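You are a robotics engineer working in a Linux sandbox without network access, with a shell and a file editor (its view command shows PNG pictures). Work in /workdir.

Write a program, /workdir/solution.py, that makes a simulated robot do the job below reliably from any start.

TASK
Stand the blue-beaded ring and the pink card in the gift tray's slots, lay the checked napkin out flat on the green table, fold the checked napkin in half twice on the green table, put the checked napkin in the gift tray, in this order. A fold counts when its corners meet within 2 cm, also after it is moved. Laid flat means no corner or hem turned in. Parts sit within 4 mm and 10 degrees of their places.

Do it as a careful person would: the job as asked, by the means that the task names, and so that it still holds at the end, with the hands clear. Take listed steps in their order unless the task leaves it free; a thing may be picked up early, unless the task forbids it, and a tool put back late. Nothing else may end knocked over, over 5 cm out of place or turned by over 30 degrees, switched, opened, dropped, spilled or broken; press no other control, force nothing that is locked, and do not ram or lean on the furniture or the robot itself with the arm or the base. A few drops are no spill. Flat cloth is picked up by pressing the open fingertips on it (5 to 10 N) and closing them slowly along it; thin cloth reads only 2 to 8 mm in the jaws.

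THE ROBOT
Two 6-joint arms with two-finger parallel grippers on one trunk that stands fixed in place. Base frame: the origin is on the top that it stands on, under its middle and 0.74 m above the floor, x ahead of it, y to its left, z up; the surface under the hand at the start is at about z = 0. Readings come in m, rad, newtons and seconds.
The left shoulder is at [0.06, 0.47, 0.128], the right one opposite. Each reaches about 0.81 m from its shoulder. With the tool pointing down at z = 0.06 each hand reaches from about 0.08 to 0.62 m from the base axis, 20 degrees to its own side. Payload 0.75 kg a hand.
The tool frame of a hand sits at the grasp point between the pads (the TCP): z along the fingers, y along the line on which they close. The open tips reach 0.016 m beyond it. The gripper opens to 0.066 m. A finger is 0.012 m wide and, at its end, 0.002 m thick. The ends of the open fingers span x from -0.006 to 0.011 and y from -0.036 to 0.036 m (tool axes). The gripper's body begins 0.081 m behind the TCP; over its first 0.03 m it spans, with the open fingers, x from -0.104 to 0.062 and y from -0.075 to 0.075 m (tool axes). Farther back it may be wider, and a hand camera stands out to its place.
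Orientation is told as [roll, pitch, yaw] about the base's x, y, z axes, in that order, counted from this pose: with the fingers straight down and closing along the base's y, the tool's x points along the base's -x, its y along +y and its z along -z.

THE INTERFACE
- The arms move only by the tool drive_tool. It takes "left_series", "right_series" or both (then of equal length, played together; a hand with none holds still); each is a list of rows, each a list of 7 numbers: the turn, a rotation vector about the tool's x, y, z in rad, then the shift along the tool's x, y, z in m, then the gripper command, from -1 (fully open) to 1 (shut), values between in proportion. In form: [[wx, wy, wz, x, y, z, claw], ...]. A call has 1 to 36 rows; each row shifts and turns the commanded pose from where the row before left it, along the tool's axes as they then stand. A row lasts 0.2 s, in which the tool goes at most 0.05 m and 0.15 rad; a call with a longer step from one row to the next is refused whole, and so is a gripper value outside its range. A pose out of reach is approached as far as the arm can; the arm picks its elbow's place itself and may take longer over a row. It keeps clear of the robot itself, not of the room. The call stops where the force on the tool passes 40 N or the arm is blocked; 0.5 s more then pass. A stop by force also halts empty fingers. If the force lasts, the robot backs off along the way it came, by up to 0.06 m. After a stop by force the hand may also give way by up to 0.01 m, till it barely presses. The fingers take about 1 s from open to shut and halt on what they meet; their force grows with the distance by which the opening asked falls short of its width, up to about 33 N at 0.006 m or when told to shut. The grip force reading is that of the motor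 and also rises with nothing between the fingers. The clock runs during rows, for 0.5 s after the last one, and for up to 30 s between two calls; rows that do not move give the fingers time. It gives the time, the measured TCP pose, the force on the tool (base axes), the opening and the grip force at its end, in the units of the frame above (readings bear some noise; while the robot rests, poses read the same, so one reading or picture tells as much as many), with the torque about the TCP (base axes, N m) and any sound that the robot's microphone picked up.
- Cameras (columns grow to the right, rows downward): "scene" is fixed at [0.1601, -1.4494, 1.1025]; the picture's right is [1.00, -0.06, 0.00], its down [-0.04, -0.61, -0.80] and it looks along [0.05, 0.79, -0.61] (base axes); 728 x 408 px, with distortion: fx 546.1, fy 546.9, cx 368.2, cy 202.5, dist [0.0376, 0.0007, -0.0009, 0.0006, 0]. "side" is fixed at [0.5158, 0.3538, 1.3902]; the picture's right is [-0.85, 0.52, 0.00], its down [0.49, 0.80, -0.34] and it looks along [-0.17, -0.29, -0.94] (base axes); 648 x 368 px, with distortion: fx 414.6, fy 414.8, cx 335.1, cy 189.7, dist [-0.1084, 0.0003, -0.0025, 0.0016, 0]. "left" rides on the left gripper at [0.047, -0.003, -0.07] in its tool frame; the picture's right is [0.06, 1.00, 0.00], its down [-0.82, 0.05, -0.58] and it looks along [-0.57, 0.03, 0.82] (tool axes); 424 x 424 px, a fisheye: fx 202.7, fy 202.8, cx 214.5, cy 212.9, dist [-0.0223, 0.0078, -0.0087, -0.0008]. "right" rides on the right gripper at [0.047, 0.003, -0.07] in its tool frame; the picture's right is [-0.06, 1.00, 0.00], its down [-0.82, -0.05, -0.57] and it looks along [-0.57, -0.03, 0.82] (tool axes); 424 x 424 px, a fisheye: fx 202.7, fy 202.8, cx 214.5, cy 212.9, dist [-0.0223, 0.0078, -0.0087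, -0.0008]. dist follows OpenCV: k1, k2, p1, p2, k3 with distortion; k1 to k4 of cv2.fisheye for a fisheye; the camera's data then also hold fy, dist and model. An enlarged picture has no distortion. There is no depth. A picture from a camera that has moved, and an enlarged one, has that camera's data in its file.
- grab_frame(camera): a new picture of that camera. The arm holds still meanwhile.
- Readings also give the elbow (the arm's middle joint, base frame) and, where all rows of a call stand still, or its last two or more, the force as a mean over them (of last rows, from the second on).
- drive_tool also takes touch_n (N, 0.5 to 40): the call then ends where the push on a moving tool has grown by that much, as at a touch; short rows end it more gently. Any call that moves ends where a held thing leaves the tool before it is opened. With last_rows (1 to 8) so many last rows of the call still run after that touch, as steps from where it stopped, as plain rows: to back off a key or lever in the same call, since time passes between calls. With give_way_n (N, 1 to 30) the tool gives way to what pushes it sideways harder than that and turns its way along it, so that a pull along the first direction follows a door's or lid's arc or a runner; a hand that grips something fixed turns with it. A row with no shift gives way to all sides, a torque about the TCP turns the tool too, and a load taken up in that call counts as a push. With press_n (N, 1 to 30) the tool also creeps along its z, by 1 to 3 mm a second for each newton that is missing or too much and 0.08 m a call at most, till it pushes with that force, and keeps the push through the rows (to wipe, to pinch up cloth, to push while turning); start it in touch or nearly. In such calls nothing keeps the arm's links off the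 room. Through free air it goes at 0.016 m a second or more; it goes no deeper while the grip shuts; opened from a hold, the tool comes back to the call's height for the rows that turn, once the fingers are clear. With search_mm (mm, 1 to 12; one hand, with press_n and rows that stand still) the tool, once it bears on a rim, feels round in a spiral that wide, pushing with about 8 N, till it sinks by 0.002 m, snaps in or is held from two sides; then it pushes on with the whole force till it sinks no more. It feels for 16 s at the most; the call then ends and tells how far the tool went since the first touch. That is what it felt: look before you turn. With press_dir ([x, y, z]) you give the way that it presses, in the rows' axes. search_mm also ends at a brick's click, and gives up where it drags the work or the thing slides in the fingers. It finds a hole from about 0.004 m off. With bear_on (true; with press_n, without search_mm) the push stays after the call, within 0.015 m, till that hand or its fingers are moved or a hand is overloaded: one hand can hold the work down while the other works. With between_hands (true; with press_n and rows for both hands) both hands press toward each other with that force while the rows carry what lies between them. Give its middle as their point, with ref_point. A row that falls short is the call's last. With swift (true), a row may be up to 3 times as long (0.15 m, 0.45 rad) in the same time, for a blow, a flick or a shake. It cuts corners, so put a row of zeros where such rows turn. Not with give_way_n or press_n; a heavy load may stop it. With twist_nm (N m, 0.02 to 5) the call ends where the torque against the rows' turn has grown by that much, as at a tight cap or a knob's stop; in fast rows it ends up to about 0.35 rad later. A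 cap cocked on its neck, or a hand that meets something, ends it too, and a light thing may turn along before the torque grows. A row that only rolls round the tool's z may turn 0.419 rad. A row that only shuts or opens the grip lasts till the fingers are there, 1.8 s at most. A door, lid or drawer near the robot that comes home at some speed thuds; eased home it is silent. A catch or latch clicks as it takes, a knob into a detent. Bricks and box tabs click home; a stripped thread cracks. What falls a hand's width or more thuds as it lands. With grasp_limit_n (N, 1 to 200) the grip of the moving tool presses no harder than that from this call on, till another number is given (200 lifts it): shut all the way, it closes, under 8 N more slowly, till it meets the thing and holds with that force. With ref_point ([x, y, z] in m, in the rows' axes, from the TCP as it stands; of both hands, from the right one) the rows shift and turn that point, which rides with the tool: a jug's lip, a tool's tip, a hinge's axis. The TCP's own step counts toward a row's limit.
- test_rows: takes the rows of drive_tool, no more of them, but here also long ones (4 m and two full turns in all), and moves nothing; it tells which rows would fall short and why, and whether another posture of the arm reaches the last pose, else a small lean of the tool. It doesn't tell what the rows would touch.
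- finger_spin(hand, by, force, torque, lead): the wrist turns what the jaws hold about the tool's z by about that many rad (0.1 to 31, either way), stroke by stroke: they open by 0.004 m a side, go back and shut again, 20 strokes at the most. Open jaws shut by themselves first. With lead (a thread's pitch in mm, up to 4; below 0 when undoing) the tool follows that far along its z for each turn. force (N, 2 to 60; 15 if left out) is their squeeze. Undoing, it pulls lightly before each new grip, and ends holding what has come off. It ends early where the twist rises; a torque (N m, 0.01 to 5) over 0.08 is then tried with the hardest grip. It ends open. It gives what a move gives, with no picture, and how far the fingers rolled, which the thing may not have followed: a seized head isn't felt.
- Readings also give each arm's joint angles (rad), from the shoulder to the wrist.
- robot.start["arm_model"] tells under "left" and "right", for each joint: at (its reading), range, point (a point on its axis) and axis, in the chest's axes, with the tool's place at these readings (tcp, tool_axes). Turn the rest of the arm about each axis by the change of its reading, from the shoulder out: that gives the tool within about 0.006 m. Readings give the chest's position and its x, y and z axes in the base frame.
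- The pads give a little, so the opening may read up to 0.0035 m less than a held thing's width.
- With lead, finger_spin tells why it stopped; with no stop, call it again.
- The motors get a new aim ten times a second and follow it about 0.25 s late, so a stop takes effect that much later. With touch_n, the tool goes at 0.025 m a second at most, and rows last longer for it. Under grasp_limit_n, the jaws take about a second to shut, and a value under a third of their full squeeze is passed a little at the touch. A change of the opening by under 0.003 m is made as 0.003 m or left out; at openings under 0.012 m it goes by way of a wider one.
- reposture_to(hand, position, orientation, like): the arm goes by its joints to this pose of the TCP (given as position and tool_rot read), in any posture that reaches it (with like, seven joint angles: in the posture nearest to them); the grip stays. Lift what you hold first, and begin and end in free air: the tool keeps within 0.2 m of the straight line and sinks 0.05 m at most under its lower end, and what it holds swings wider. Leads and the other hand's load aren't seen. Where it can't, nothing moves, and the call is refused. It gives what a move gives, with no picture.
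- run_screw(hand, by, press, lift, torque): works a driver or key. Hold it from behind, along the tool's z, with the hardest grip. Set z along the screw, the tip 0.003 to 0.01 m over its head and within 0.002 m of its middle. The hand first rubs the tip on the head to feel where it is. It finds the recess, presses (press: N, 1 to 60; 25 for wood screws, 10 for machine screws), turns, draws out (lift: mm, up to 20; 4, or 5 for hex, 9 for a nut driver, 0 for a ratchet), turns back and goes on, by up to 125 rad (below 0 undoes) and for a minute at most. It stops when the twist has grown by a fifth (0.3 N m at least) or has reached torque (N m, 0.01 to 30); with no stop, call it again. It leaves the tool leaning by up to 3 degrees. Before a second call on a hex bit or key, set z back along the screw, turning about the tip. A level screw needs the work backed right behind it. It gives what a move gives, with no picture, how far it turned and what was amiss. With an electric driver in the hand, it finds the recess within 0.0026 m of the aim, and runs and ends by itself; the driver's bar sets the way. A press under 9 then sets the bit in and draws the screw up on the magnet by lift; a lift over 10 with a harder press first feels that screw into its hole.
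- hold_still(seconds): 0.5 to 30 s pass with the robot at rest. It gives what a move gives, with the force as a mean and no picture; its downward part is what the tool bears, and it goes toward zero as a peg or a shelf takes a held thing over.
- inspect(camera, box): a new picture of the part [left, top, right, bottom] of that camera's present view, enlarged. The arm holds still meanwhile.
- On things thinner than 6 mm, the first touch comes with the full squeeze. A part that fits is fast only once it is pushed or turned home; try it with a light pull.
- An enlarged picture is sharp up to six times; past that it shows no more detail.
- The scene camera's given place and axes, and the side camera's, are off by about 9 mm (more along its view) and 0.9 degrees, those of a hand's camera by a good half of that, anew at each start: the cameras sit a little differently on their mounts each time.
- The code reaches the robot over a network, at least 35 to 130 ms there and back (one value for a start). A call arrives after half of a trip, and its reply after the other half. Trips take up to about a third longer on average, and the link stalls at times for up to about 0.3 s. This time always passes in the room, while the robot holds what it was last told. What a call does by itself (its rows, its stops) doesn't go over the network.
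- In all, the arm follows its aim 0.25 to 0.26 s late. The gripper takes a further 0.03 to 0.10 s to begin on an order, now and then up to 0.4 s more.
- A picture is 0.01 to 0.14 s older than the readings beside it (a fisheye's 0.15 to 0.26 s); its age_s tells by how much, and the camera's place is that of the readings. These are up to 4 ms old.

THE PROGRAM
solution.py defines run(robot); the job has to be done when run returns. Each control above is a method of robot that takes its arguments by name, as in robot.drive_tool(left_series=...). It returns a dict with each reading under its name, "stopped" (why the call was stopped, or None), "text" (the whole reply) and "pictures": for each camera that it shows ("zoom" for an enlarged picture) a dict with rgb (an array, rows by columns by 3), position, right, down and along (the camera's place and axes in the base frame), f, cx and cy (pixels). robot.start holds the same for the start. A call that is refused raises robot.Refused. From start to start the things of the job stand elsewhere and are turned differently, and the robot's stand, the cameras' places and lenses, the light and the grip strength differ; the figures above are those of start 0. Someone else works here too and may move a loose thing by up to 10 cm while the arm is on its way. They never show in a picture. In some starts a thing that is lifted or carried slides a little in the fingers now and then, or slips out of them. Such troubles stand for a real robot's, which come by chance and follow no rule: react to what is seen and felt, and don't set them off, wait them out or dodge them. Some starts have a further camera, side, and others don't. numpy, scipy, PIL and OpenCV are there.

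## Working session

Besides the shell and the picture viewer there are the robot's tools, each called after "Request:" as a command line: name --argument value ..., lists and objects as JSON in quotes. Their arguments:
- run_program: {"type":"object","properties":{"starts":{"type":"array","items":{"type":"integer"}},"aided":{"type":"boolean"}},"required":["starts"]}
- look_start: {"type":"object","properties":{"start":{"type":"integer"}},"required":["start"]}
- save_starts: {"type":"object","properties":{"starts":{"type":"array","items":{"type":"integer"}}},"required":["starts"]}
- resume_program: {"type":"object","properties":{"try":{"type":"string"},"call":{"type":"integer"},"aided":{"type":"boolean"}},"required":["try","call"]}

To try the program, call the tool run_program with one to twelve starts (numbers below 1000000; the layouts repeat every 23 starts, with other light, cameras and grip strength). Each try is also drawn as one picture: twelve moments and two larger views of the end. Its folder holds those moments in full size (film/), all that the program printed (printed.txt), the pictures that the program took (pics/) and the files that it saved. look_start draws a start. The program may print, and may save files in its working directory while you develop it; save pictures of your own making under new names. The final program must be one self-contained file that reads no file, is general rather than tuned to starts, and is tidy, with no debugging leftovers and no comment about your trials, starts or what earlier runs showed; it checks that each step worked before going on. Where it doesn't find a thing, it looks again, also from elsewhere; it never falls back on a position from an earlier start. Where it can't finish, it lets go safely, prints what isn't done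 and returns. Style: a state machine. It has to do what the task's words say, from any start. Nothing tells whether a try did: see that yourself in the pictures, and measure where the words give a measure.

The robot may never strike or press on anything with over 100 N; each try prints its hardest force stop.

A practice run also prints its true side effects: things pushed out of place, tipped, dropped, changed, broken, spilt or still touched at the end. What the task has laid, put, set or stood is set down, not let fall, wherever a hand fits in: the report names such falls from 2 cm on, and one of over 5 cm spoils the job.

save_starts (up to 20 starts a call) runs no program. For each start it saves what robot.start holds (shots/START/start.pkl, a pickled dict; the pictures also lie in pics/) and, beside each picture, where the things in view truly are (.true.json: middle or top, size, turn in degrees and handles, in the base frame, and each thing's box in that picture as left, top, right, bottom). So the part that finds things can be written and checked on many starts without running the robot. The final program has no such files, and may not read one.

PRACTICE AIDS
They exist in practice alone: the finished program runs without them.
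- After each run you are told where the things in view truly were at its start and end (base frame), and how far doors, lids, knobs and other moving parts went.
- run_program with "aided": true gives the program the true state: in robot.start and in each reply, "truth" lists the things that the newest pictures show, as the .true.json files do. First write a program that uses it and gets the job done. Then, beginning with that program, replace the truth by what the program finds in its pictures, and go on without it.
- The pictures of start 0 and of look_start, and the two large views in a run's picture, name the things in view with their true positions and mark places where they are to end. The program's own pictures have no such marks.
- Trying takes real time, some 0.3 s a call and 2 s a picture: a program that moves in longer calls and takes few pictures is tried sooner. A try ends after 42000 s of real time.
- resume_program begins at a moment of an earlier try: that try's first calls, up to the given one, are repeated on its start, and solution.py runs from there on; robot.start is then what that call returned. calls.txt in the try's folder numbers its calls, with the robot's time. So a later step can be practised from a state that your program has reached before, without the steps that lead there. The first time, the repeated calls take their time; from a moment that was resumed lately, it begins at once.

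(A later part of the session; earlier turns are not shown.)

```bash
cd /workdir; cat src/g_cloth.py
```

```text
from f_map import *

# ---------------------------------------------------------------------------- handling the napkin

HOVER = 0.08
TOUCH = 0.005               # height of fingertips that just touch the cloth
DEEP_BITE = 0.048           # the jaws' opening for a pinch through all layers
FOLD_BITE = 0.054           # and for one in which a finger pushes an edge up against the other one
BENCH = np.array([0.35, 0.02, 0.0])                     # where both hands work with ease
WORK = Box(np.array([0.38, 0.01, 0.0]), 0.0, (0.52, 0.42), 1.0)     # what the napkin sweeps over
SCOOP = 0.95                # lean of the fingers when one of them slips under an edge
CLASP_PLACE, CLASP_DEPTH = 0.074, 0.024     # of the clasp for the second fold, from the open edge and from the hem
OVERHANG = 0.023                            # of the hem there, beyond the table's edge
# The way of that fold, on which the flap hangs about plumb: how far the hand is from where the hem lay, how high,
# and the lean of its fingers.
PAGE_WAY = [(0.045, 0.038, 1.05), (0.082, 0.072, 0.7), (0.128, 0.115, 0.3), (0.172, 0.132, 0.0),
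            (0.22, 0.09, -0.1), (0.262, 0.05, -0.3), (0.294, 0.025, -0.6), (0.309, 0.014, -0.75)]
# The last of a neat lay: how far the hands are ahead of their end, inside it and above it. Hanging corners
# are drawn outward as they touch down; a fold's layers are drawn straight.
LANDINGS = {"across": (0.0, None),
            "hem": (0.0, [(-0.012, 0.0, 0.036), (0.01, 0.0, 0.026), (-0.004, 0.017, 0.006), (-0.008, 0.023, 0.0), (0.0, 0.0, 0.0)]),
            "corner": (0.035, [(-0.04, 0.0, 0.03), (-0.02, 0.0, 0.004), (0.0, 0.0, 0.0)]),
            "side": (0.085, [(-0.02, 0.0, 0.055), (-0.068, 0.0, 0.009), (-0.06, 0.0, 0.004), (0.0, 0.0, 0.0)])}
FOLD_LANDING = [(-0.015, 0.0, 0.022), (0.004, 0.0, 0.01), (0.0, 0.0, 0.0)]
# How a pinched tuck is lifted, and drawn inward till it trails: how far the hand has come, how high, and its lean.
UNTUCKING = [(0.0, 0.035, 0.6), (0.01, 0.025, 0.6), (0.025, 0.014, 0.4), (0.035, TOUCH + 0.001, 0.0)]
V = {}  # dev

# The left hand's poses at its pinch and raised, the way out from the spine, the right hand's way in and its joint angles.
Clasp = namedtuple("Clasp", "pin raised outward entry q")

# For the flat, the halved and the quartered napkin: the ranges of its long and its short sides, how far its outline
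# may stray from them, and how far it may stay from their corners.
OUTLINES = [([(0.33, 0.36), (0.33, 0.36)], 0.007, 0.008),
            ([(0.33, 0.354), (0.16, 0.18)], 0.0055, 0.014),
            ([(0.16, 0.184), (0.155, 0.184)], 0.005, 0.015)]


def lookout(body, arm, centre, others):
    """Joint angles for a look at the table round a point, clear of the other arm at all of these; or None."""
    poses, costs = [], []
    for out, aside, z in itertools.product((0, 0.05, 0.1, 0.17, 0.25, 0.35), (0.14, 0.2), (0.3, 0.34)):
        near = at_height(centre, z) + arm.side * aside * Y
        tip = near + out * unit(at_height(arm.shoulder - near, 0))
        aim = at_height(centre, 0) + arm.side * 0.05 * Y - tip
        poses.append(Pose(tip, attitude(bearing(tip - arm.shoulder), np.arctan2(norm(aim[:2]), z), bearing(aim))))
        costs.append(2 * norm(aim[:2]))
    return next((choice.q for choice in body.ranked(arm, poses, costs)
                 if all(body.gaps({arm: choice.q, body.other(arm): q})[0, :3].min() > 0.02 for q in others)), None)


def overview(body, centre):
    """Look at the table round a point, with each hand that gets near enough."""
    postures, lookers = {arm: arm.parked for arm in body.arms}, []
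    for arm in body.arms:
        q = lookout(body, arm, centre, [postures[body.other(arm)]])
        if q is not None:
            postures[arm] = q
            lookers.append(arm)
    body.travel(postures, widths=dict.fromkeys(body.arms, OPEN))
    return [body.look(arm) for arm in lookers]


def see_napkin(body, near):
    """The napkin from above. It is looked for round a point first, and then all over the table."""
    for place in (near, BENCH, BENCH + 0.33 * Y, BENCH - 0.33 * Y, BENCH - 0.25 * X):
        try:
            top = TopView(overview(body, place), body.room)
        except Unseen:
            continue
        if norm(top.middle - place) < 0.12 and top.hidden < 0.02:
            return top
        return TopView(overview(body, top.middle), body.room)
    raise Trouble("the napkin is nowhere to be seen")


def level_choices(body, arm, tip, yaws, costs):
    """Poses at a point that have both fingertips level, easiest first."""
    out = tip - arm.shoulder
    ways = [(Pose(tip, attitude(yaw, lean)), cost) for yaw, cost in zip(yaws, costs)
            for lean in np.arange(-0.75, 0.76, 0.15) if lean * np.cos(yaw - bearing(out)) > -0.2 or norm(out[:2]) < 0.45]
    return body.ranked(arm, *zip(*ways), skip=["bed"])


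def pinch_choices(body, arm, grip, askew=(0, 0.25, -0.25)):
    turns = np.tile(askew, 2)
    with arm.supposing(DEEP_BITE):
        return level_choices(body, arm, at_height(grip.p, TOUCH),
                             grip.across + np.repeat([0.5, -0.5], len(askew)) * np.pi + turns, 1.5 * np.abs(turns))


def compatible(body, choices):
    """A choice for each of one or two hands, such that the arms keep apart; with their cost, easiest first."""
    balls = {arm: [arm.balls(choice.q) for choice in choices[arm]] for arm in choices}
    sets = []
    for picks in itertools.product(*(zip(choices[arm], balls[arm]) for arm in choices)):
        chosen, hulls = zip(*picks)
        gap = gap_between(*hulls) - 0.012 if len(hulls) > 1 else 1.0
        if gap > 0:
            sets.append((sum(choice.cost for choice in chosen) + np.exp(-gap / 0.02), dict(zip(choices, chosen))))
    return sorted(sets, key=lambda option: option[0])


def hovering(arm, pose, height=HOVER):
    above = shifted(pose, height * Z)
    return above if arm.solve(above) is not None else arm.upright(above.p, yaw_of(pose.R))


def holds_cloth(arm):
    return arm.cargo is None and arm.width < 0.001 and arm.gap > 0.0007


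def approach(body, poses, bite):
    """Take the hands to above these poses, any other hand out of the way."""
    postures = {arm: arm.solve(hovering(arm, poses[arm])) if arm in poses else arm.parked for arm in body.arms}
    body.travel(postures, widths=dict.fromkeys(poses, bite))


def press(body, poses, force):
    """Lower the open fingertips onto the cloth at these poses."""
    body.move({arm: shifted(pose, 0.01 * Z) for arm, pose in poses.items()}, step=0.025, rest=1, skip=["bed"])
    body.move(poses, step=0.008, rest=1, free=False, skip=["bed"])
    body.bear_down(list(poses), force)
    LOG('press', poses)


def lift(body, arms, by=0.018):
    """Raise the shut jaws a little, and make sure that they hold the cloth."""
    for arm in arms:
        arm.push = np.zeros(3)
    body.move({arm: hovering(arm, arm.aim, by) for arm in arms}, step=0.004, free=False, skip=["bed", "arms"])
    LOG('lifted', arms)
    if not all(map(holds_cloth, arms)):
        raise Trouble("a pinch came up empty")


def before_nip(poses, bite, ways):
    return {arm: shifted(pose, bite / 2 * ways[arm]) for arm, pose in poses.items()} if ways else poses


def check_nip(body, choices, bite, ways):
    """Make sure that the hands have a way down to a pinch, and through it."""
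    starts = before_nip({arm: choice.pose for arm, choice in choices.items()}, bite, ways)
    with ExitStack() as stack:
        for arm in choices:
            stack.enter_context(arm.supposing(bite))
        body.plan({arm: [shifted(start, -0.004 * Z), shifted(start, 0.01 * Z), hovering(arm, start)] for arm, start in starts.items()},
                  {arm: choice.q for arm, choice in choices.items()}, 0.025, ["bed"] + ["arms"] * (len(choices) == 1))


def nip(body, poses, bite, ways=None):
    """Pinch the cloth at these poses; with ways, only the finger that lies toward its hand's way moves."""
    starts = before_nip(poses, bite, ways)
    approach(body, starts, bite)
    press(body, starts, 4)
    if ways:
        work_jaws(body, ways, 0.0)
    else:
        body.grip(dict.fromkeys(poses, 0.0), pace=0.006)
    LOG('shut', poses)


def pinch(body, poses, bite=BITE, ways=None):
    nip(body, poses, bite, ways)
    lift(body, list(poses))


def work_jaws(body, ways, width):
    """Open or shut the jaws, slowly; of each hand only the finger that lies toward its way moves."""
    count = max(1, int(max(abs(width - arm.width) for arm in ways) / 0.007))
    widths = {arm: np.linspace(arm.width, width, count + 1)[1:] for arm in ways}
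    paths = {arm: [shifted(arm.aim, way * (w - arm.width) / 2) for w in widths[arm]] for arm, way in ways.items()}
    plans = body.plan(paths, {arm: arm.goal for arm in ways}, skip=["bed"])
    body.play({arm: list(zip(plans[arm], widths[arm])) for arm in ways}, free=False)


def withdraw(body, arms, width=None):
    """Raise the hands off the cloth: straight up, or else back along their fingers or toward their shoulders."""
    for arm in arms:
        arm.push = np.zeros(3)
    for clear in (hovering, lambda arm, pose: backed(pose, HOVER),
                  lambda arm, pose: shifted(pose, HOVER * Z + 0.04 * unit(arm.shoulder - pose.p)),
                  lambda arm, pose: arm.upright(pose.p + HOVER * Z, yaw_of(pose.R), 0.4)):
        try:
            return body.follow({arm: [shifted(arm.aim, 0.015 * Z), clear(arm, shifted(arm.aim, 0.005 * Z))] for arm in arms},
                               step=0.025, skip=["bed"], widths=width and dict.fromkeys(arms, width))
        except NoWay:
            continue
    raise NoWay("the hands can't be raised")


def release(body, arms):
    body.grip(dict.fromkeys(arms, DEEP_BITE), pace=0.008)
    withdraw(body, arms)


def lean_of(pose):
    """The lean that attitude() takes to give a pose with level fingertips."""
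    return np.arctan2(pose.R[:, 2] @ heading(yaw_of(pose.R)), -pose.R[2, 2])


def slide(body, grips, stops, height):
    """Press the open fingertips on the cloth and slide it along the table.

    A stop is a place for the middle between the hands, and the turn that they have made round it by then."""
    middle = np.mean([grip.p for grip in grips.values()], axis=0)
    marks = np.array([np.r_[place[:2], turn] for place, turn in [(middle, 0.0), *stops]])
    shares = np.linspace(0, len(stops), 6 * len(stops) + 1)

    def tip(arm, mark):
        return at_height(at_height(mark, 0) + rot(mark[2] * Z) @ (grips[arm].p - middle), height)

    for _, firsts in compatible(body, {arm: pinch_choices(body, arm, grip)[:12] for arm, grip in grips.items()})[:24]:
        yaws, picks = {arm: yaw_of(first.pose.R) for arm, first in firsts.items()}, [firsts]
        for mark in marks[1:]:
            options = {arm: level_choices(body, arm, tip(arm, mark), [yaws[arm] + mark[2]], [0.0]) for arm in grips}
            picks += [choices for _, choices in compatible(body, options)[:1]]
        if len(picks) < len(marks):
            continue
        paths = {}
        for arm in grips:
            way = np.c_[marks, [lean_of(pick[arm].pose) for pick in picks]]
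            way = np.array([np.interp(shares, range(len(way)), column) for column in way.T]).T
            paths[arm] = [Pose(tip(arm, mark), attitude(yaws[arm] + mark[2], mark[3])) for mark in way]
        try:
            body.plan(paths, {arm: first.q for arm, first in firsts.items()}, skip=["arms"] * (len(grips) == 1))
        except NoWay:
            continue
        starts = {arm: path[0] for arm, path in paths.items()}
        approach(body, starts, DEEP_BITE if len(grips) > 1 else OPEN)
        press(body, starts, 4)
        body.follow({arm: [shifted(pose, (arm.aim.p[2] - height) * Z) for pose in path[1:]] for arm, path in paths.items()},
                    step=0.012, free=False)
        LOG('slid')
        return withdraw(body, list(grips))
    raise NoWay("the hands can't slide the napkin there")


def lower_cloth(body, arms):
    """Bring hands that hold the cloth down to the table: straight down, or else toward the bench."""
    for other in set(body.arms) - set(arms):
        body.travel({other: other.parked})
    offset = at_height(BENCH - np.mean([arm.pose.p for arm in arms], axis=0), 0)
    for share in (0.0, 0.5, 1.0):
        try:
            return body.move({arm: arm.upright(at_height(arm.pose.p + share * offset, 0.015), yaw_of(arm.pose.R), 0.3)
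                              for arm in arms}, step=0.025, free=False, skip=["bed"])
        except NoWay:
            continue


def carried(ways, least=0.0, spacing=0.08):
    """Upright poses along equally long lists of points and yaws, one list for each arm."""
    paths = {arm: [] for arm in ways}
    for k in range(len(next(iter(ways.values()))) - 1):
        count = int(max(norm(way[k + 1][0] - way[k][0]) for way in ways.values()) / spacing) + 1
        for arm, way in ways.items():
            (a, u), (b, v) = way[k:k + 2]
            paths[arm] += [arm.upright(a + (b - a) * t, u + (v - u) * t, least) for t in np.arange(1, count + 1) / count]
    return paths


def staleness(point, used):
    """How near a point is to places where pinches led nowhere."""
    return sum(np.exp(-(norm((point - other)[:2]) / 0.035) ** 2) for other in used)


def trail_lines(body, arm):
    """Where the far corner of a trailed napkin may come to lie, and the way it is trailed; best first."""
    x, y, angle = np.array(list(itertools.product(np.arange(0.2, 0.56, 0.03), np.arange(-0.12, 0.13, 0.03),
                                                  np.arange(0, 2 * np.pi, 0.15)))).T
    tails, alongs = np.c_[x, y, 0 * x], np.c_[np.cos(angle), np.sin(angle), 0 * x]
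    covered = (tails[:, None] + np.array([0, 0.13, 0.13, 0.28, 0.28, 0.45])[:, None] * alongs[:, None]
               + np.array([0, 0.11, -0.11, 0.07, -0.07, 0])[:, None] * np.cross(Z, alongs)[:, None])
    cost = (20 * np.maximum(0.035 - body.room.distance(covered).min(1), 0)
            + 8 * np.maximum(norm((covered[:, -1] - arm.shoulder)[:, :2]) - 0.58, 0)
            + 8 * np.maximum(norm((tails - arm.shoulder)[:, :2]) - 0.55, 0)
            + 8 * np.maximum(0.15 - covered[..., 0].min(1), 0) + 4 * norm(tails + 0.08 * alongs - [0.31, 0, 0]))
    return [(tails[i], alongs[i]) for i in np.argsort(cost)[:3]]


def plan_trail(body, top, used):
    """A pinch, and a path that lifts the napkin by it and trails it out across the table."""
    lines = {arm: trail_lines(body, arm) for arm in body.arms}
    for corner in sorted(top.corners(), key=lambda corner: 0.15 * staleness(corner.p - 0.04 * corner.outward, used)
                         - norm(corner.p - top.middle) - 0.1 * corner.true):
        grips = (Grip(corner.p - bite * corner.outward, bearing(corner.outward) + turn)
                 for bite in np.arange(0.03, 0.09, 0.004) for turn in (np.pi / 2, 0))
        grip = next(filter(top.has_room, grips), None)
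        for arm in sorted(body.arms, key=lambda arm: norm(corner.p - arm.shoulder) - 0.2 * arm.side) if grip else ():
< truncated lines 291-440 >
...er(arm).shoulder)):
        other = body.other(arm)
        choices = {arm: pinch_choices(body, arm, Grip(start, bearing(out)), [0])[:10],
                   other: pinch_choices(body, other, Grip(pin, bearing(out)), (0, 0.5, -0.5))[:10]}
        for (_, chosen), beyond in itertools.product(compatible(body, choices)[:10], (0.015, -0.005)):
            R = chosen[arm].pose.R
            path = [Pose(at_height(start - by * out, z), rot(-lean * aside) @ R) for by, z, lean in [(0, TOUCH, 0), *way]]
            path.append(Pose(line[0] + (inset + flaw.size + beyond) * out, R))
            try:
                with arm.supposing(bite), other.supposing(bite):
                    body.plan({arm: path, other: [chosen[other].pose] * len(path)}, {a: c.q for a, c in chosen.items()})
                return arm, path, chosen[other].pose
            except NoWay:
                continue
    return None


def mend(body, flaw, arm, path, pin):
    """Stroke the napkin out over a flaw while the other hand holds it down; a tuck is first lifted and drawn open."""
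    bite = V.get('bite', 0.036) if flaw.tucked else 0.025
    starts = {arm: shifted(path[0], flaw.tucked * bite / 2 * flaw.outward), body.other(arm): pin}
    approach(body, starts, bite)
    press(body, starts, 4)
    if flaw.tucked:
        work_jaws(body, {arm: flaw.outward}, 0.0)
        LOG('mend', 'shut', arm, flaw)
        arm.push = np.zeros(3)
        body.follow({arm: path[1:-1]}, step=0.008, rest=1, free=False)
        LOG('mend', 'landed', arm, flaw)
        body.bear_down([arm], 3)
        work_jaws(body, {arm: flaw.outward}, 0.025)
    arm.push = -V.get('iron', 2.5) * Z
    body.move({arm: Pose(at_height(path[-1].p, arm.aim.p[2]), path[-1].R)}, step=0.012, free=False)
    LOG('mend', 'stroked', arm, flaw)
    withdraw(body, body.arms)


def fold_grips(corners, along, inset):
    """Grips at the middles of those two sides of the napkin that run about along a direction."""
    k = np.argmax(np.abs(unit(np.roll(corners, -1, 0) - corners)[:2] @ along))
    a, b, c, d = np.roll(corners, -k, 0)
    first, second = (a + b) / 2, (c + d) / 2
    inward = unit(second - first)
    return [Grip(first + inset * inward, bearing(b - a)), Grip(second - inset * inward, bearing(c - d))]


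def lay_fold(body, lay, stroke):
    """Lift the pinched napkin so that it hangs in halves, and lay it down so.

    The rear fingers stay put as the jaws open, and then stroke the fold over."""
    lay.run()
    body.settle({arm: shifted(arm.aim, 0.003 * Z) for arm in body.arms}, 0.0015, 1)
    work_jaws(body, dict.fromkeys(body.arms, -X), 0.03)
    LOG('cloth', 'opened')
    body.move({arm: shifted(arm.aim, -stroke * X) for arm in body.arms}, step=0.008, free=False)
    LOG('stroked')
    withdraw(body, body.arms)


def fold_first(body, corners):
    """Fold the flat napkin by the middles of two sides; its open edge comes to face away from the robot."""
    options, grips = [], fold_grips(corners + 0.002 * X, X, 0.013)
    for ends in (grips, grips[::-1]):
        turn = wrap(np.pi / 2 - bearing(ends[0].p - ends[1].p), np.pi)
        pairs = compatible(body, {arm: pinch_choices(body, arm, grip, [0])[:14] for arm, grip in zip(body.arms, ends)})
        options += [(cost + 5 * x, (body, choices, corners.mean(0), turn, x * X, 0.146, -0.27 * X, FOLD_LANDING))
                    for cost, choices in pairs[:3] for x in (0.24, 0.27)]
    lay = first_lay(options)
    if lay is None:
        raise NoWay("the napkin can't be folded where it lies")
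    pinch(body, lay.poses, DEEP_BITE)
    lay_fold(body, lay, 0.03)


def rolled(way, roll, skew, sense):
    """Tool axes whose jaws close in the upright plane of a way; the fingers lean along it by roll, to its left by skew."""
    return rot(-roll * np.cross(Z, way)) @ rot(skew * way) @ attitude(bearing(way) + sense * np.pi / 2)


def edge_of(corners, facing):
    """The ends of the napkin's side that about faces a way, the left one first as seen from outside."""
    return [corners[np.argmax(corners @ (facing + side * np.cross(facing, Z)))] for side in (1, -1)]


def clasps(body, corners, way, skews, layers):
    """Ways to clasp the folded napkin by the middle of the edge where a way enters it, easiest first.

    The spine lies to the left of the way."""
    (left, right), (spine, loose) = body.arms, edge_of(corners, -way)
    across = unit(loose - spine)
    way = np.cross(Z, across)

    def point(along, inset, z):
        return at_height(spine + along * way + inset * across, z)

    def scooping(R, along, z):
        """The right hand's pose that has its lower fingertip at a place."""
        return Pose(point(along, 0.1, z) + OPEN / 2 * R[:, 1] * np.sign(R[2, 1]), R)

    turns = [rot(-0.035 * layers * way) @ attitude(bearing(way) + turn, lean, bearing(way))
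             for turn in (0, np.pi) for lean in (0, 0.2, -0.2, -0.4)]
    pins = body.ranked(left, [Pose(point(0.025, 0.035, TOUCH + 0.0005 * layers), R) for R in turns])
    for _, pin, q in pins[:2]:
        raised = [Pose(at_height(pin.p + 0.02 * way + 0.02 * across, 0.05), rot(-skew * way) @ pin.R) for skew in (0.15, 0.3, 0.5)]
        ways = list(itertools.product(skews, (1, -1)))
        entries = [scooping(rolled(way, SCOOP, *lean), 0.02, 0.007) for lean in ways]
        with left.supposing(0.0), right.supposing(OPEN):
            pairs = compatible(body, {left: body.ranked(left, raised), right: body.ranked(right, entries)})
        for _, choices in pairs[:12]:
            R = choices[right].pose.R
            entry = [scooping(R, -0.012, 0.047), scooping(R, -0.012, 0.007), choices[right].pose]
            try:
                body.plan({left: [shifted(pin, -FOLD_BITE / 2 * across), pin, choices[left].pose]}, {left: q}, skip=["arms"])
                body.plan({right: entry}, {right: choices[right].q}, skip=["arms"])
                yield Clasp(pin, choices[left].pose, -across, entry, choices[right].q)
            except NoWay:
                continue


def clasp(body, plan):
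    """Take an edge with all its layers as they lie: the left hand raises it, and the right one gets a finger under it."""
    left, right = body.arms
    LOG('page', [np.round(p.R[:, 2], 1).tolist() + [round(float(p.R[0, 0]), 1)] for p in [plan.pin, plan.raised, plan.entry[2]]])
    nip(body, {left: plan.pin}, FOLD_BITE, {left: plan.outward})
    LOG('cloth', 'nipped')
    left.push = np.zeros(3)
    body.move({left: plan.raised}, step=0.008, free=False)
    LOG('lifted', [left])
    LOG('cloth', 'pinched')
    if not holds_cloth(left):
        raise Trouble("a pinch came up empty")
    body.travel({right: right.solve(plan.entry[0], plan.q)}, widths={right: OPEN})
    body.move({right: plan.entry[1]}, step=0.015, rest=1)
    body.move({right: plan.entry[2]}, step=0.008, rest=1, free=False)
    body.grip({right: 0.0}, pace=0.009)
    LOG('cloth', 'clasped')
    body.grip({left: 0.03}, pace=0.01)
    body.move({left: backed(left.aim, 0.06)}, step=0.02, skip=["arms"])
    body.travel({left: left.parked})
    LOG('cloth', 'alone')
    if not holds_cloth(right):
        raise Trouble("the clasp missed the edge")


def jaw_toward(arm, way):
    """The way along a hand's jaws that is nearer to this one."""
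    return arm.aim.R[:, 1] * np.sign(arm.aim.R[:, 1] @ way)


def lane(room):
    """Middles and bearings of the halved napkin on its way between mast and tray, till it hangs over the table's edge."""
    rim, inward, stops = room.boxes["near rim"], heading(room.table[0]), []
    for angle, share in ((0.5, 0.0), (0.36, 0.5), (0.22, 1.0)):
        way, left = heading(angle), heading(angle + np.pi / 2)
        tray = (rectangle(rim.centre, rim.yaw, rim.size, 0.0) @ left).max()
        aside = max((tray - MAST_FOOT[0]) / 2, -MAST_FOOT[0] - SIDE / 4 - 0.03) * left
        clasp = aside - SIDE / 2 * way + (CLASP_PLACE - SIDE / 4) * left
        over = -(room.table[3] + OVERHANG + 0.006 + clasp @ inward) / (way @ inward)
        stops.append((aside + (0.29 + share * (over - 0.29)) * way, angle))
    return stops


def half_at_edge(top, middle, way):
    """Corners of the halved napkin that was slid to a place at the table's edge; None if it doesn't lie neatly there."""
    left = np.cross(Z, way)
    loose, hem, spine = (top.side(*(middle + np.reshape(ends, (2, 2)) @ [way, left])) for ends in (
        (-0.11, -0.085, 0.14, -0.085), (0.17, -0.055, 0.17, 0.055), (0.06, 0.085, 0.14, 0.085)))
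    if not (loose and hem and spine):
        return None
    way, left = loose[1], np.cross(Z, loose[1])
    far = crossing((loose[0] + CLASP_PLACE * left, way), hem)
    return rectangle(far - SIDE / 2 * way + (SIDE / 4 - CLASP_PLACE) * left, bearing(way), (SIDE, SIDE / 2), 0.0)


def overhang(room, corners):
    """The place where the hem of such a half is clasped, and how far it is beyond the table's edge."""
    hem = corners[0] + CLASP_PLACE * unit(corners[3] - corners[0])
    return hem, -room.on_table(hem)


def plan_turn(body, corners, PAGE_WAY=PAGE_WAY):
    """Postures to begin with, and the right hand's poses that get a finger under the hem and turn it onto the far hem."""
    right, way, (hem, over) = body.right, unit(corners[1] - corners[0]), overhang(body.room, corners)
    ways = list(itertools.product((0.1, 0.3), (1, -1)))

    def scooping(R, along, z):
        return Pose(at_height(hem + along * way, z) + OPEN / 2 * R[:, 1] * np.sign(R[2, 1]), R)

    for (skew, sense), twist in itertools.product(ways, (0.1, 0.3, 0.5)):
        R = rolled(way, 1.3, skew, sense)
        entry = [scooping(R, *place) for place in ((-0.03, 0.08), (-0.03, -0.025), (over - 0.003, -0.022),
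                                                   (over - 0.003, 0.009), (CLASP_DEPTH, 0.009))]
        arc = [Pose(at_height(hem + along * way, z), rolled(way, roll, skew + share * (twist - skew), sense))
               for share, (along, z, roll) in zip(np.linspace(0.2, 1, len(PAGE_WAY)), PAGE_WAY)]
        q = right.solve(entry[0])
        try:
            if q is not None:
                with right.supposing(OPEN):
                    body.plan({right: entry[1:]}, {right: q}, skip=["arms"])
                with right.supposing(0.02):
                    rows = body.plan({right: entry[-1:] + arc + [backed(arc[-1], 0.06)]}, {right: q}, skip=["arms"])[right]
                LOG('page', skew, sense, twist, round(over, 4))
                post = lookout(body, body.left, (corners[1] + corners.mean(0)) / 2, rows)
                if post is not None:
                    return {body.left: post, right: q}, entry[1:], arc
        except NoWay:
            continue
    raise NoWay("the napkin can't be folded where it lies")


def flap_miss(body, goal, ways):
    """How far the flap's corner is from its goal; a flap that lies askew has its corner to that side."""
    top = TopView([body.look(body.left)], body.room, 0.009)
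    askew = top.tip(goal, ways)[1][0] - ways[0]
    miss = at_height(top.tip(goal - 0.003 * ways[0] + 0.12 * askew, ways)[0] - goal, 0)
    LOG('miss', top, goal, ways, askew, miss)
    return miss


def fold_second(body, corners):
    """Clasp the hem of the halved napkin where it hangs over the table's edge, and turn it onto the far hem.

    The left hand watches; where the flap lands amiss, it is raised and laid again before it is let go."""
    right = body.right
    postures, entry, arc = plan_turn(body, corners)
    body.travel(postures, widths={right: OPEN})
    ways = unit(corners[1] - corners[[0, 2]])
    goal = TopView([body.look(body.left)], body.room, 0.005).tip(corners[1] - 0.002 * ways.sum(0), ways)[0] - 0.002 * ways[1]
    body.move({right: entry[0]}, step=0.025, rest=1)
    LOG('cloth', 'before')
    body.move({right: entry[1]}, step=0.008, rest=1, free=False)
    LOG('cloth', 'under')
    body.follow({right: entry[2:]}, step=0.008, rest=1, free=False)
    LOG('cloth', 'in')
    work_jaws(body, {right: jaw_toward(right, Z)}, 0.0)
    body.follow({right: arc[:1]}, step=0.015, free=False)
    LOG('cloth', 'clasped')
    if not holds_cloth(right):
        raise Trouble("the clasp missed the hem")
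    body.follow({right: arc[1:]}, step=0.015, rest=1, free=False)
    shift = np.zeros(3)
    for _ in range(3):
        miss = flap_miss(body, goal, ways)
        if norm(miss) < 0.004:
            break
        raised = [shifted(pose, shift) for pose in arc[-2:3:-1]]
        shift = np.clip(shift - miss, -0.022, 0.022)
        body.follow({right: raised + [shifted(pose, shift) for pose in arc[4:]]}, step=0.015, rest=1, free=False)
    LOG('cloth', 'turned')
    work_jaws(body, {right: jaw_toward(right, Z)}, 0.02)
    body.move({right: backed(right.aim, 0.06)}, step=0.012)
    LOG('cloth', 'left')
    flap_miss(body, goal, ways)  # dev


def folds_of(quad):
    """How often the napkin is folded in half, to judge by its outline; None if that fits no neat fold."""
    pairs = sorted((quad.sides[::2], quad.sides[1::2]), key=lambda pair: -pair.sum())
    for folds, (ranges, strays, cuts) in enumerate(OUTLINES):
        if quad.strays < strays and quad.cuts.max() < cuts and all(
                low < pair.min() and pair.max() < high for pair, (low, high) in zip(pairs, ranges)):
            return folds
    return None


def lies_in(top, bed):
    """Whether the folded napkin lies within the tray's bed, no larger than it was."""
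    size = cv2.minAreaRect(top.outline[:, :2].astype(np.float32))[1]
    inside = box_distance(bed._replace(top=1.0), top.outline).max() < 0.004 and top.hidden < 0.12
    return inside and 0.15 < min(size) and max(size) < 0.19


def stow(body, corners, facing, bed):
    """Clasp the folded napkin by its last fold, which faces the tray, and draw it over the rim onto the bed."""
    right, forward = body.right, heading(bed.yaw - np.pi / 2)
    turn = rot(wrap(bearing(forward) - bearing(facing)) * Z)
    for plan in clasps(body, corners, -facing, (0.0, -0.15, -0.3, 0.15), 4):
        start = plan.entry[-1]
        aside = ((start.p - corners.mean(0)) @ np.cross(Z, facing) - 0.014) * np.cross(Z, forward)
        path = [shifted(start, 0.02 * facing + 0.02 * Z)] + [
            Pose(at_height(bed.centre + aside + along * forward, z), rot(raised * np.cross(Z, -forward)) @ turn @ start.R)
            for along, z, raised in ((-0.12, 0.06, 0.1), (-0.03, 0.055, 0.3), (0.05, 0.035, 0.45), (0.062, 0.026, 0.45))]
        try:
            with right.supposing(0.02):
                body.plan({right: path}, {right: plan.q}, skip=["arms", "bed"])
        except NoWay:
            continue
        clasp(body, plan)
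        body.follow({right: path}, step=0.02, rest=1, free=False, skip=["bed"])
        LOG('cloth', 'drawn')
        work_jaws(body, {right: jaw_toward(right, forward)}, 0.02)
        LOG('cloth', 'opened')
        body.move({right: backed(right.aim, 0.07)}, step=0.012, skip=["bed"])
        return
    raise NoWay("the folded napkin can't be brought to the tray from there")
```

```bash
cd /workdir; sed -n 288,445p src/g_cloth.py
```

```text
                 for bite in np.arange(0.03, 0.09, 0.004) for turn in (np.pi / 2, 0))
        grip = next(filter(top.has_room, grips), None)
        for arm in sorted(body.arms, key=lambda arm: norm(corner.p - arm.shoulder) - 0.2 * arm.side) if grip else ():
            for choice, (tail, along) in itertools.product(pinch_choices(body, arm, grip)[:6], lines[arm]):
                yaw = yaw_of(choice.pose.R)
                last = yaw + wrap(bearing(along) - bearing(corner.outward))
                over = at_height((grip.p + top.middle) / 2, 0.2)
                way = [(at_height(grip.p, 0.03), yaw), (over, yaw), (at_height(top.middle, 0.47), (3 * yaw + last) / 4),
                       (at_height(tail - 0.03 * along, 0.49), last), (at_height(tail + 0.03 * along, 0.4), last),
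                       (at_height(tail + 0.4 * along, 0.03), last), (at_height(tail + 0.43 * along, TOUCH + 0.003), last)]
                path = carried({arm: way})
                try:
                    body.plan(path, {arm: choice.q}, 0.08, skip=["arms", "bed"])
                    return {arm: choice.pose}, path
                except NoWay:
                    continue
    raise Trouble("no corner of the napkin is within reach")


def last_of(plans):
    return {arm: plan[-1] for arm, plan in plans.items()}


class Lay:
    """Lifts the napkin by two points and lays it down behind the hands, which come down by a run toward the point edge.

    So much cloth as hang is below them, and is dragged from its first touch on. A neat lay has a landing, and ends
    with the fingertips level."""

    def __init__(self, body, choices, middle, turn, edge, hang, run, landing, ways=None):
        self.body, self.edge, self.ahead, self.landing = body, edge, unit(run), landing
        self.poses = {arm: choice.pose for arm, choice in choices.items()}
        self.ways, self.turn = ways, turn
        check_nip(body, choices, DEEP_BITE, self.ways)
        left, right = (self.poses[arm].p for arm in body.arms)
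        self.span, angle, start = norm(left - right), bearing(left - right), (left + right) / 2
        self.yaws = {arm: yaw_of(pose.R) - angle for arm, pose in self.poses.items()}
        self.square, high = angle + turn, 1.25 * hang + 0.025
        aloft = at_height(edge - 0.5 * run, high)
        self.up = [(start + 0.02 * Z, angle), (at_height((start + middle) / 2, 0.5 * hang), angle),
                   (at_height((middle + aloft) / 2, high - 0.05), angle + turn / 2), (aloft, self.square)]
        self.down = self.up[-1:] + [(at_height(edge - share * run, z), self.square) for share, z in (
            (0.88, high), (0.96, high - 0.01), (0.99, high - 0.025), (1.0, hang + 0.035), (0.985, hang + 0.029),
            (0.95, hang + 0.023), (0.89, hang + 0.013), (0.65, 0.9 * hang), (0.42, 0.68 * hang), (0.2, 0.025 + 0.27 * hang))]
        plans = body.plan(self.abreast(self.up, self.span), {arm: choice.q for arm, choice in choices.items()}, 0.033)
        self.descent(self.span, last_of(plans))

    def abreast(self, stops, span):
        """Paths of both hands, a span apart, through a list of their middle and the bearing from right to left."""
        return carried({arm: [(middle + arm.side * span / 2 * heading(angle), self.yaws[arm] + angle)
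                              for middle, angle in stops] for arm in self.body.arms}, np.interp(span, (0.16, 0.28), (0.55, 0.0)))

    def descent(self, span, starts):
        """Joint angles that lay the cloth down, and leave room for a stroke ahead."""
        body = self.body
        if not self.landing:
            return body.plan(self.abreast(self.down + [(self.edge + 0.018 * Z, self.square)], span), starts, 0.028)
        ends = {arm: level_choices(body, arm, self.edge + (TOUCH + 0.001) * Z + arm.side * span / 2 * heading(self.square),
                                   [self.yaws[arm] + self.square], [0.0]) for arm in body.arms}
        for _, choices in compatible(body, ends)[:4]:
            lasts = {arm: [shifted(choice.pose, by * self.ahead - inside * arm.side * heading(self.square) + z * Z)
                           for by, inside, z in self.landing] for arm, choice in choices.items()}
            try:
                plans = body.plan({arm: path + lasts[arm][:1] for arm, path in self.abreast(self.down, span).items()}, starts, 0.028)
                lands = body.plan({arm: path[1:] for arm, path in lasts.items()}, last_of(plans), 0.01)
                body.plan({arm: [shifted(path[-1], 0.045 * self.ahead)] for arm, path in lasts.items()}, last_of(lands))
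                return {arm: plans[arm] + lands[arm] for arm in plans}
            except NoWay:
                continue
        raise NoWay("the hands can't lay the napkin down there")

    def apart(self):
        return norm(self.body.left.pose.p - self.body.right.pose.p)

    def draw_taut(self, slack):
        """Part the hands by so much, or till the cloth holds them back; returns the span to keep."""
        for span in np.arange(self.span + 0.014, self.span + slack, 0.014):
            self.body.follow(self.abreast(self.up[-1:] * 2, span), step=0.004, free=False)
            if span - self.apart() > 0.008:
                return self.apart()
        return self.span + slack

    def run(self, slack=0.002):
        body = self.body
        body.follow(self.abreast(self.up, self.span), step=0.033, rest=1)
        taut = self.draw_taut(slack)
        LOG('taut', self.span, taut, self)
        for span in (taut, (taut + self.span) / 2, self.span):
            try:
                body.run(self.descent(span, {arm: arm.goal for arm in body.arms}), rest=1, free=False)
                LOG('laid')
                return
            except NoWay:
                continue
        raise NoWay("the hands can't lay the napkin down there")


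def first_lay(options):
    """The cheapest of several lays, given by cost and arguments, that the arms can carry out; or None."""
    for _, arguments in sorted(options, key=lambda option: option[0])[:20]:
        try:
            return Lay(*arguments)
        except NoWay:
            continue
    return None


def plan_spread(body, hem, middle):
    """A lay by a hem, with either hand at either of its ends; or None."""
    options, neat = [], hem.kind != "across" and norm(hem.grips[0].p - hem.grips[1].p) > 0.24
    grips = [grip._replace(p=grip.p - BITE / 2 * grip.outward) for grip in hem.grips]
    inset, landing = LANDINGS[hem.kind if neat else "across"]
    for ends in (grips, grips[::-1]):
        turn = wrap(np.pi / 2 - bearing(ends[0].p - ends[1].p))
        ahead = -np.sign(X @ rot(turn * Z) @ hem.inward) * X
        if abs(turn) < 2.1:
            pairs = compatible(body, {arm: pinch_choices(body, arm, grip, [0] if neat else (0, 0.25, -0.25))[:14]
                                      for arm, grip in zip(body.arms, ends)})
            way = (BENCH + (0.145 - inset) * ahead, 0.28 - 0.7 * inset + 0.02 * ahead[0], (0.41 - inset) * ahead, landing,
                   {arm: grip.outward for arm, grip in zip(body.arms, ends)})
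            options += [(cost + 0.3 * abs(turn) - ahead[0], (body, choices, middle, turn, *way)) for cost, choices in pairs[:10]]
    return first_lay(options)


def spread(body, lay, hem):
    """Lift the napkin by a hem, draw it taut and lay it out.

    After a neat lay, the fingers smooth the pinched places out as the jaws open."""
    pinch(body, lay.poses, BITE, lay.ways)
    lay.run(max(SIDE + 0.008 - hem.length, 0.004) if lay.landing else 1.1 * SIDE - lay.span)
    if not lay.landing:
        return release(body, body.arms)
    body.bear_down(body.arms, 4)
    work_jaws(body, {arm: rot(lay.turn * Z) @ way if way.any() else lay.ahead for arm, way in lay.ways.items()}, BITE)
    LOG('cloth', 'opened')
    body.move({arm: shifted(arm.aim, 0.02 * lay.ahead) for arm in body.arms}, step=0.008, free=False)
    withdraw(body, body.arms)


def plan_mend(body, top, flaw):
    """The hand that is to work on a flaw, its path from the pinch or the start of its stroke on, and the other hand's pose."""
    out, aside = flaw.outward, np.cross(Z, flaw.outward)
    inset, bite = V.get('inset', 0.013), V.get('bite', 0.036)
    for shift in sorted(np.arange(-0.024, 0.025, 0.004), key=abs):
        line = at_height(flaw.p + shift * aside, TOUCH) - np.arange(inset, 0.5, 0.002)[:, None] * out
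        depth = sample(top.depth, top.cells(line))
        if depth[:20].min() > 0.6 * inset and depth[-1] < 0.008 < depth[60]:
            break
    else:
        return None
    start, pin = line[0] - bite * out, line[np.flatnonzero(depth > 0.008)[-1]] + 0.025 * out
    way = V.get('way', UNTUCKING) if flaw.tucked else []
    for arm in sorted(body.arms, key=lambda arm: norm(start - arm.shoulder) + norm(pin - body.other(arm).shoulder)):
        other = body.other(arm)
        choices = {arm: pinch_choices(body, arm, Grip(start, bearing(out)), [0])[:10],
                   other: pinch_choices(body, other, Grip(pin, bearing(out)), (0, 0.5, -0.5))[:10]}
        for (_, chosen), beyond in itertools.product(compatible(body, choices)[:10], (0.015, -0.005)):
            R = chosen[arm].pose.R
```

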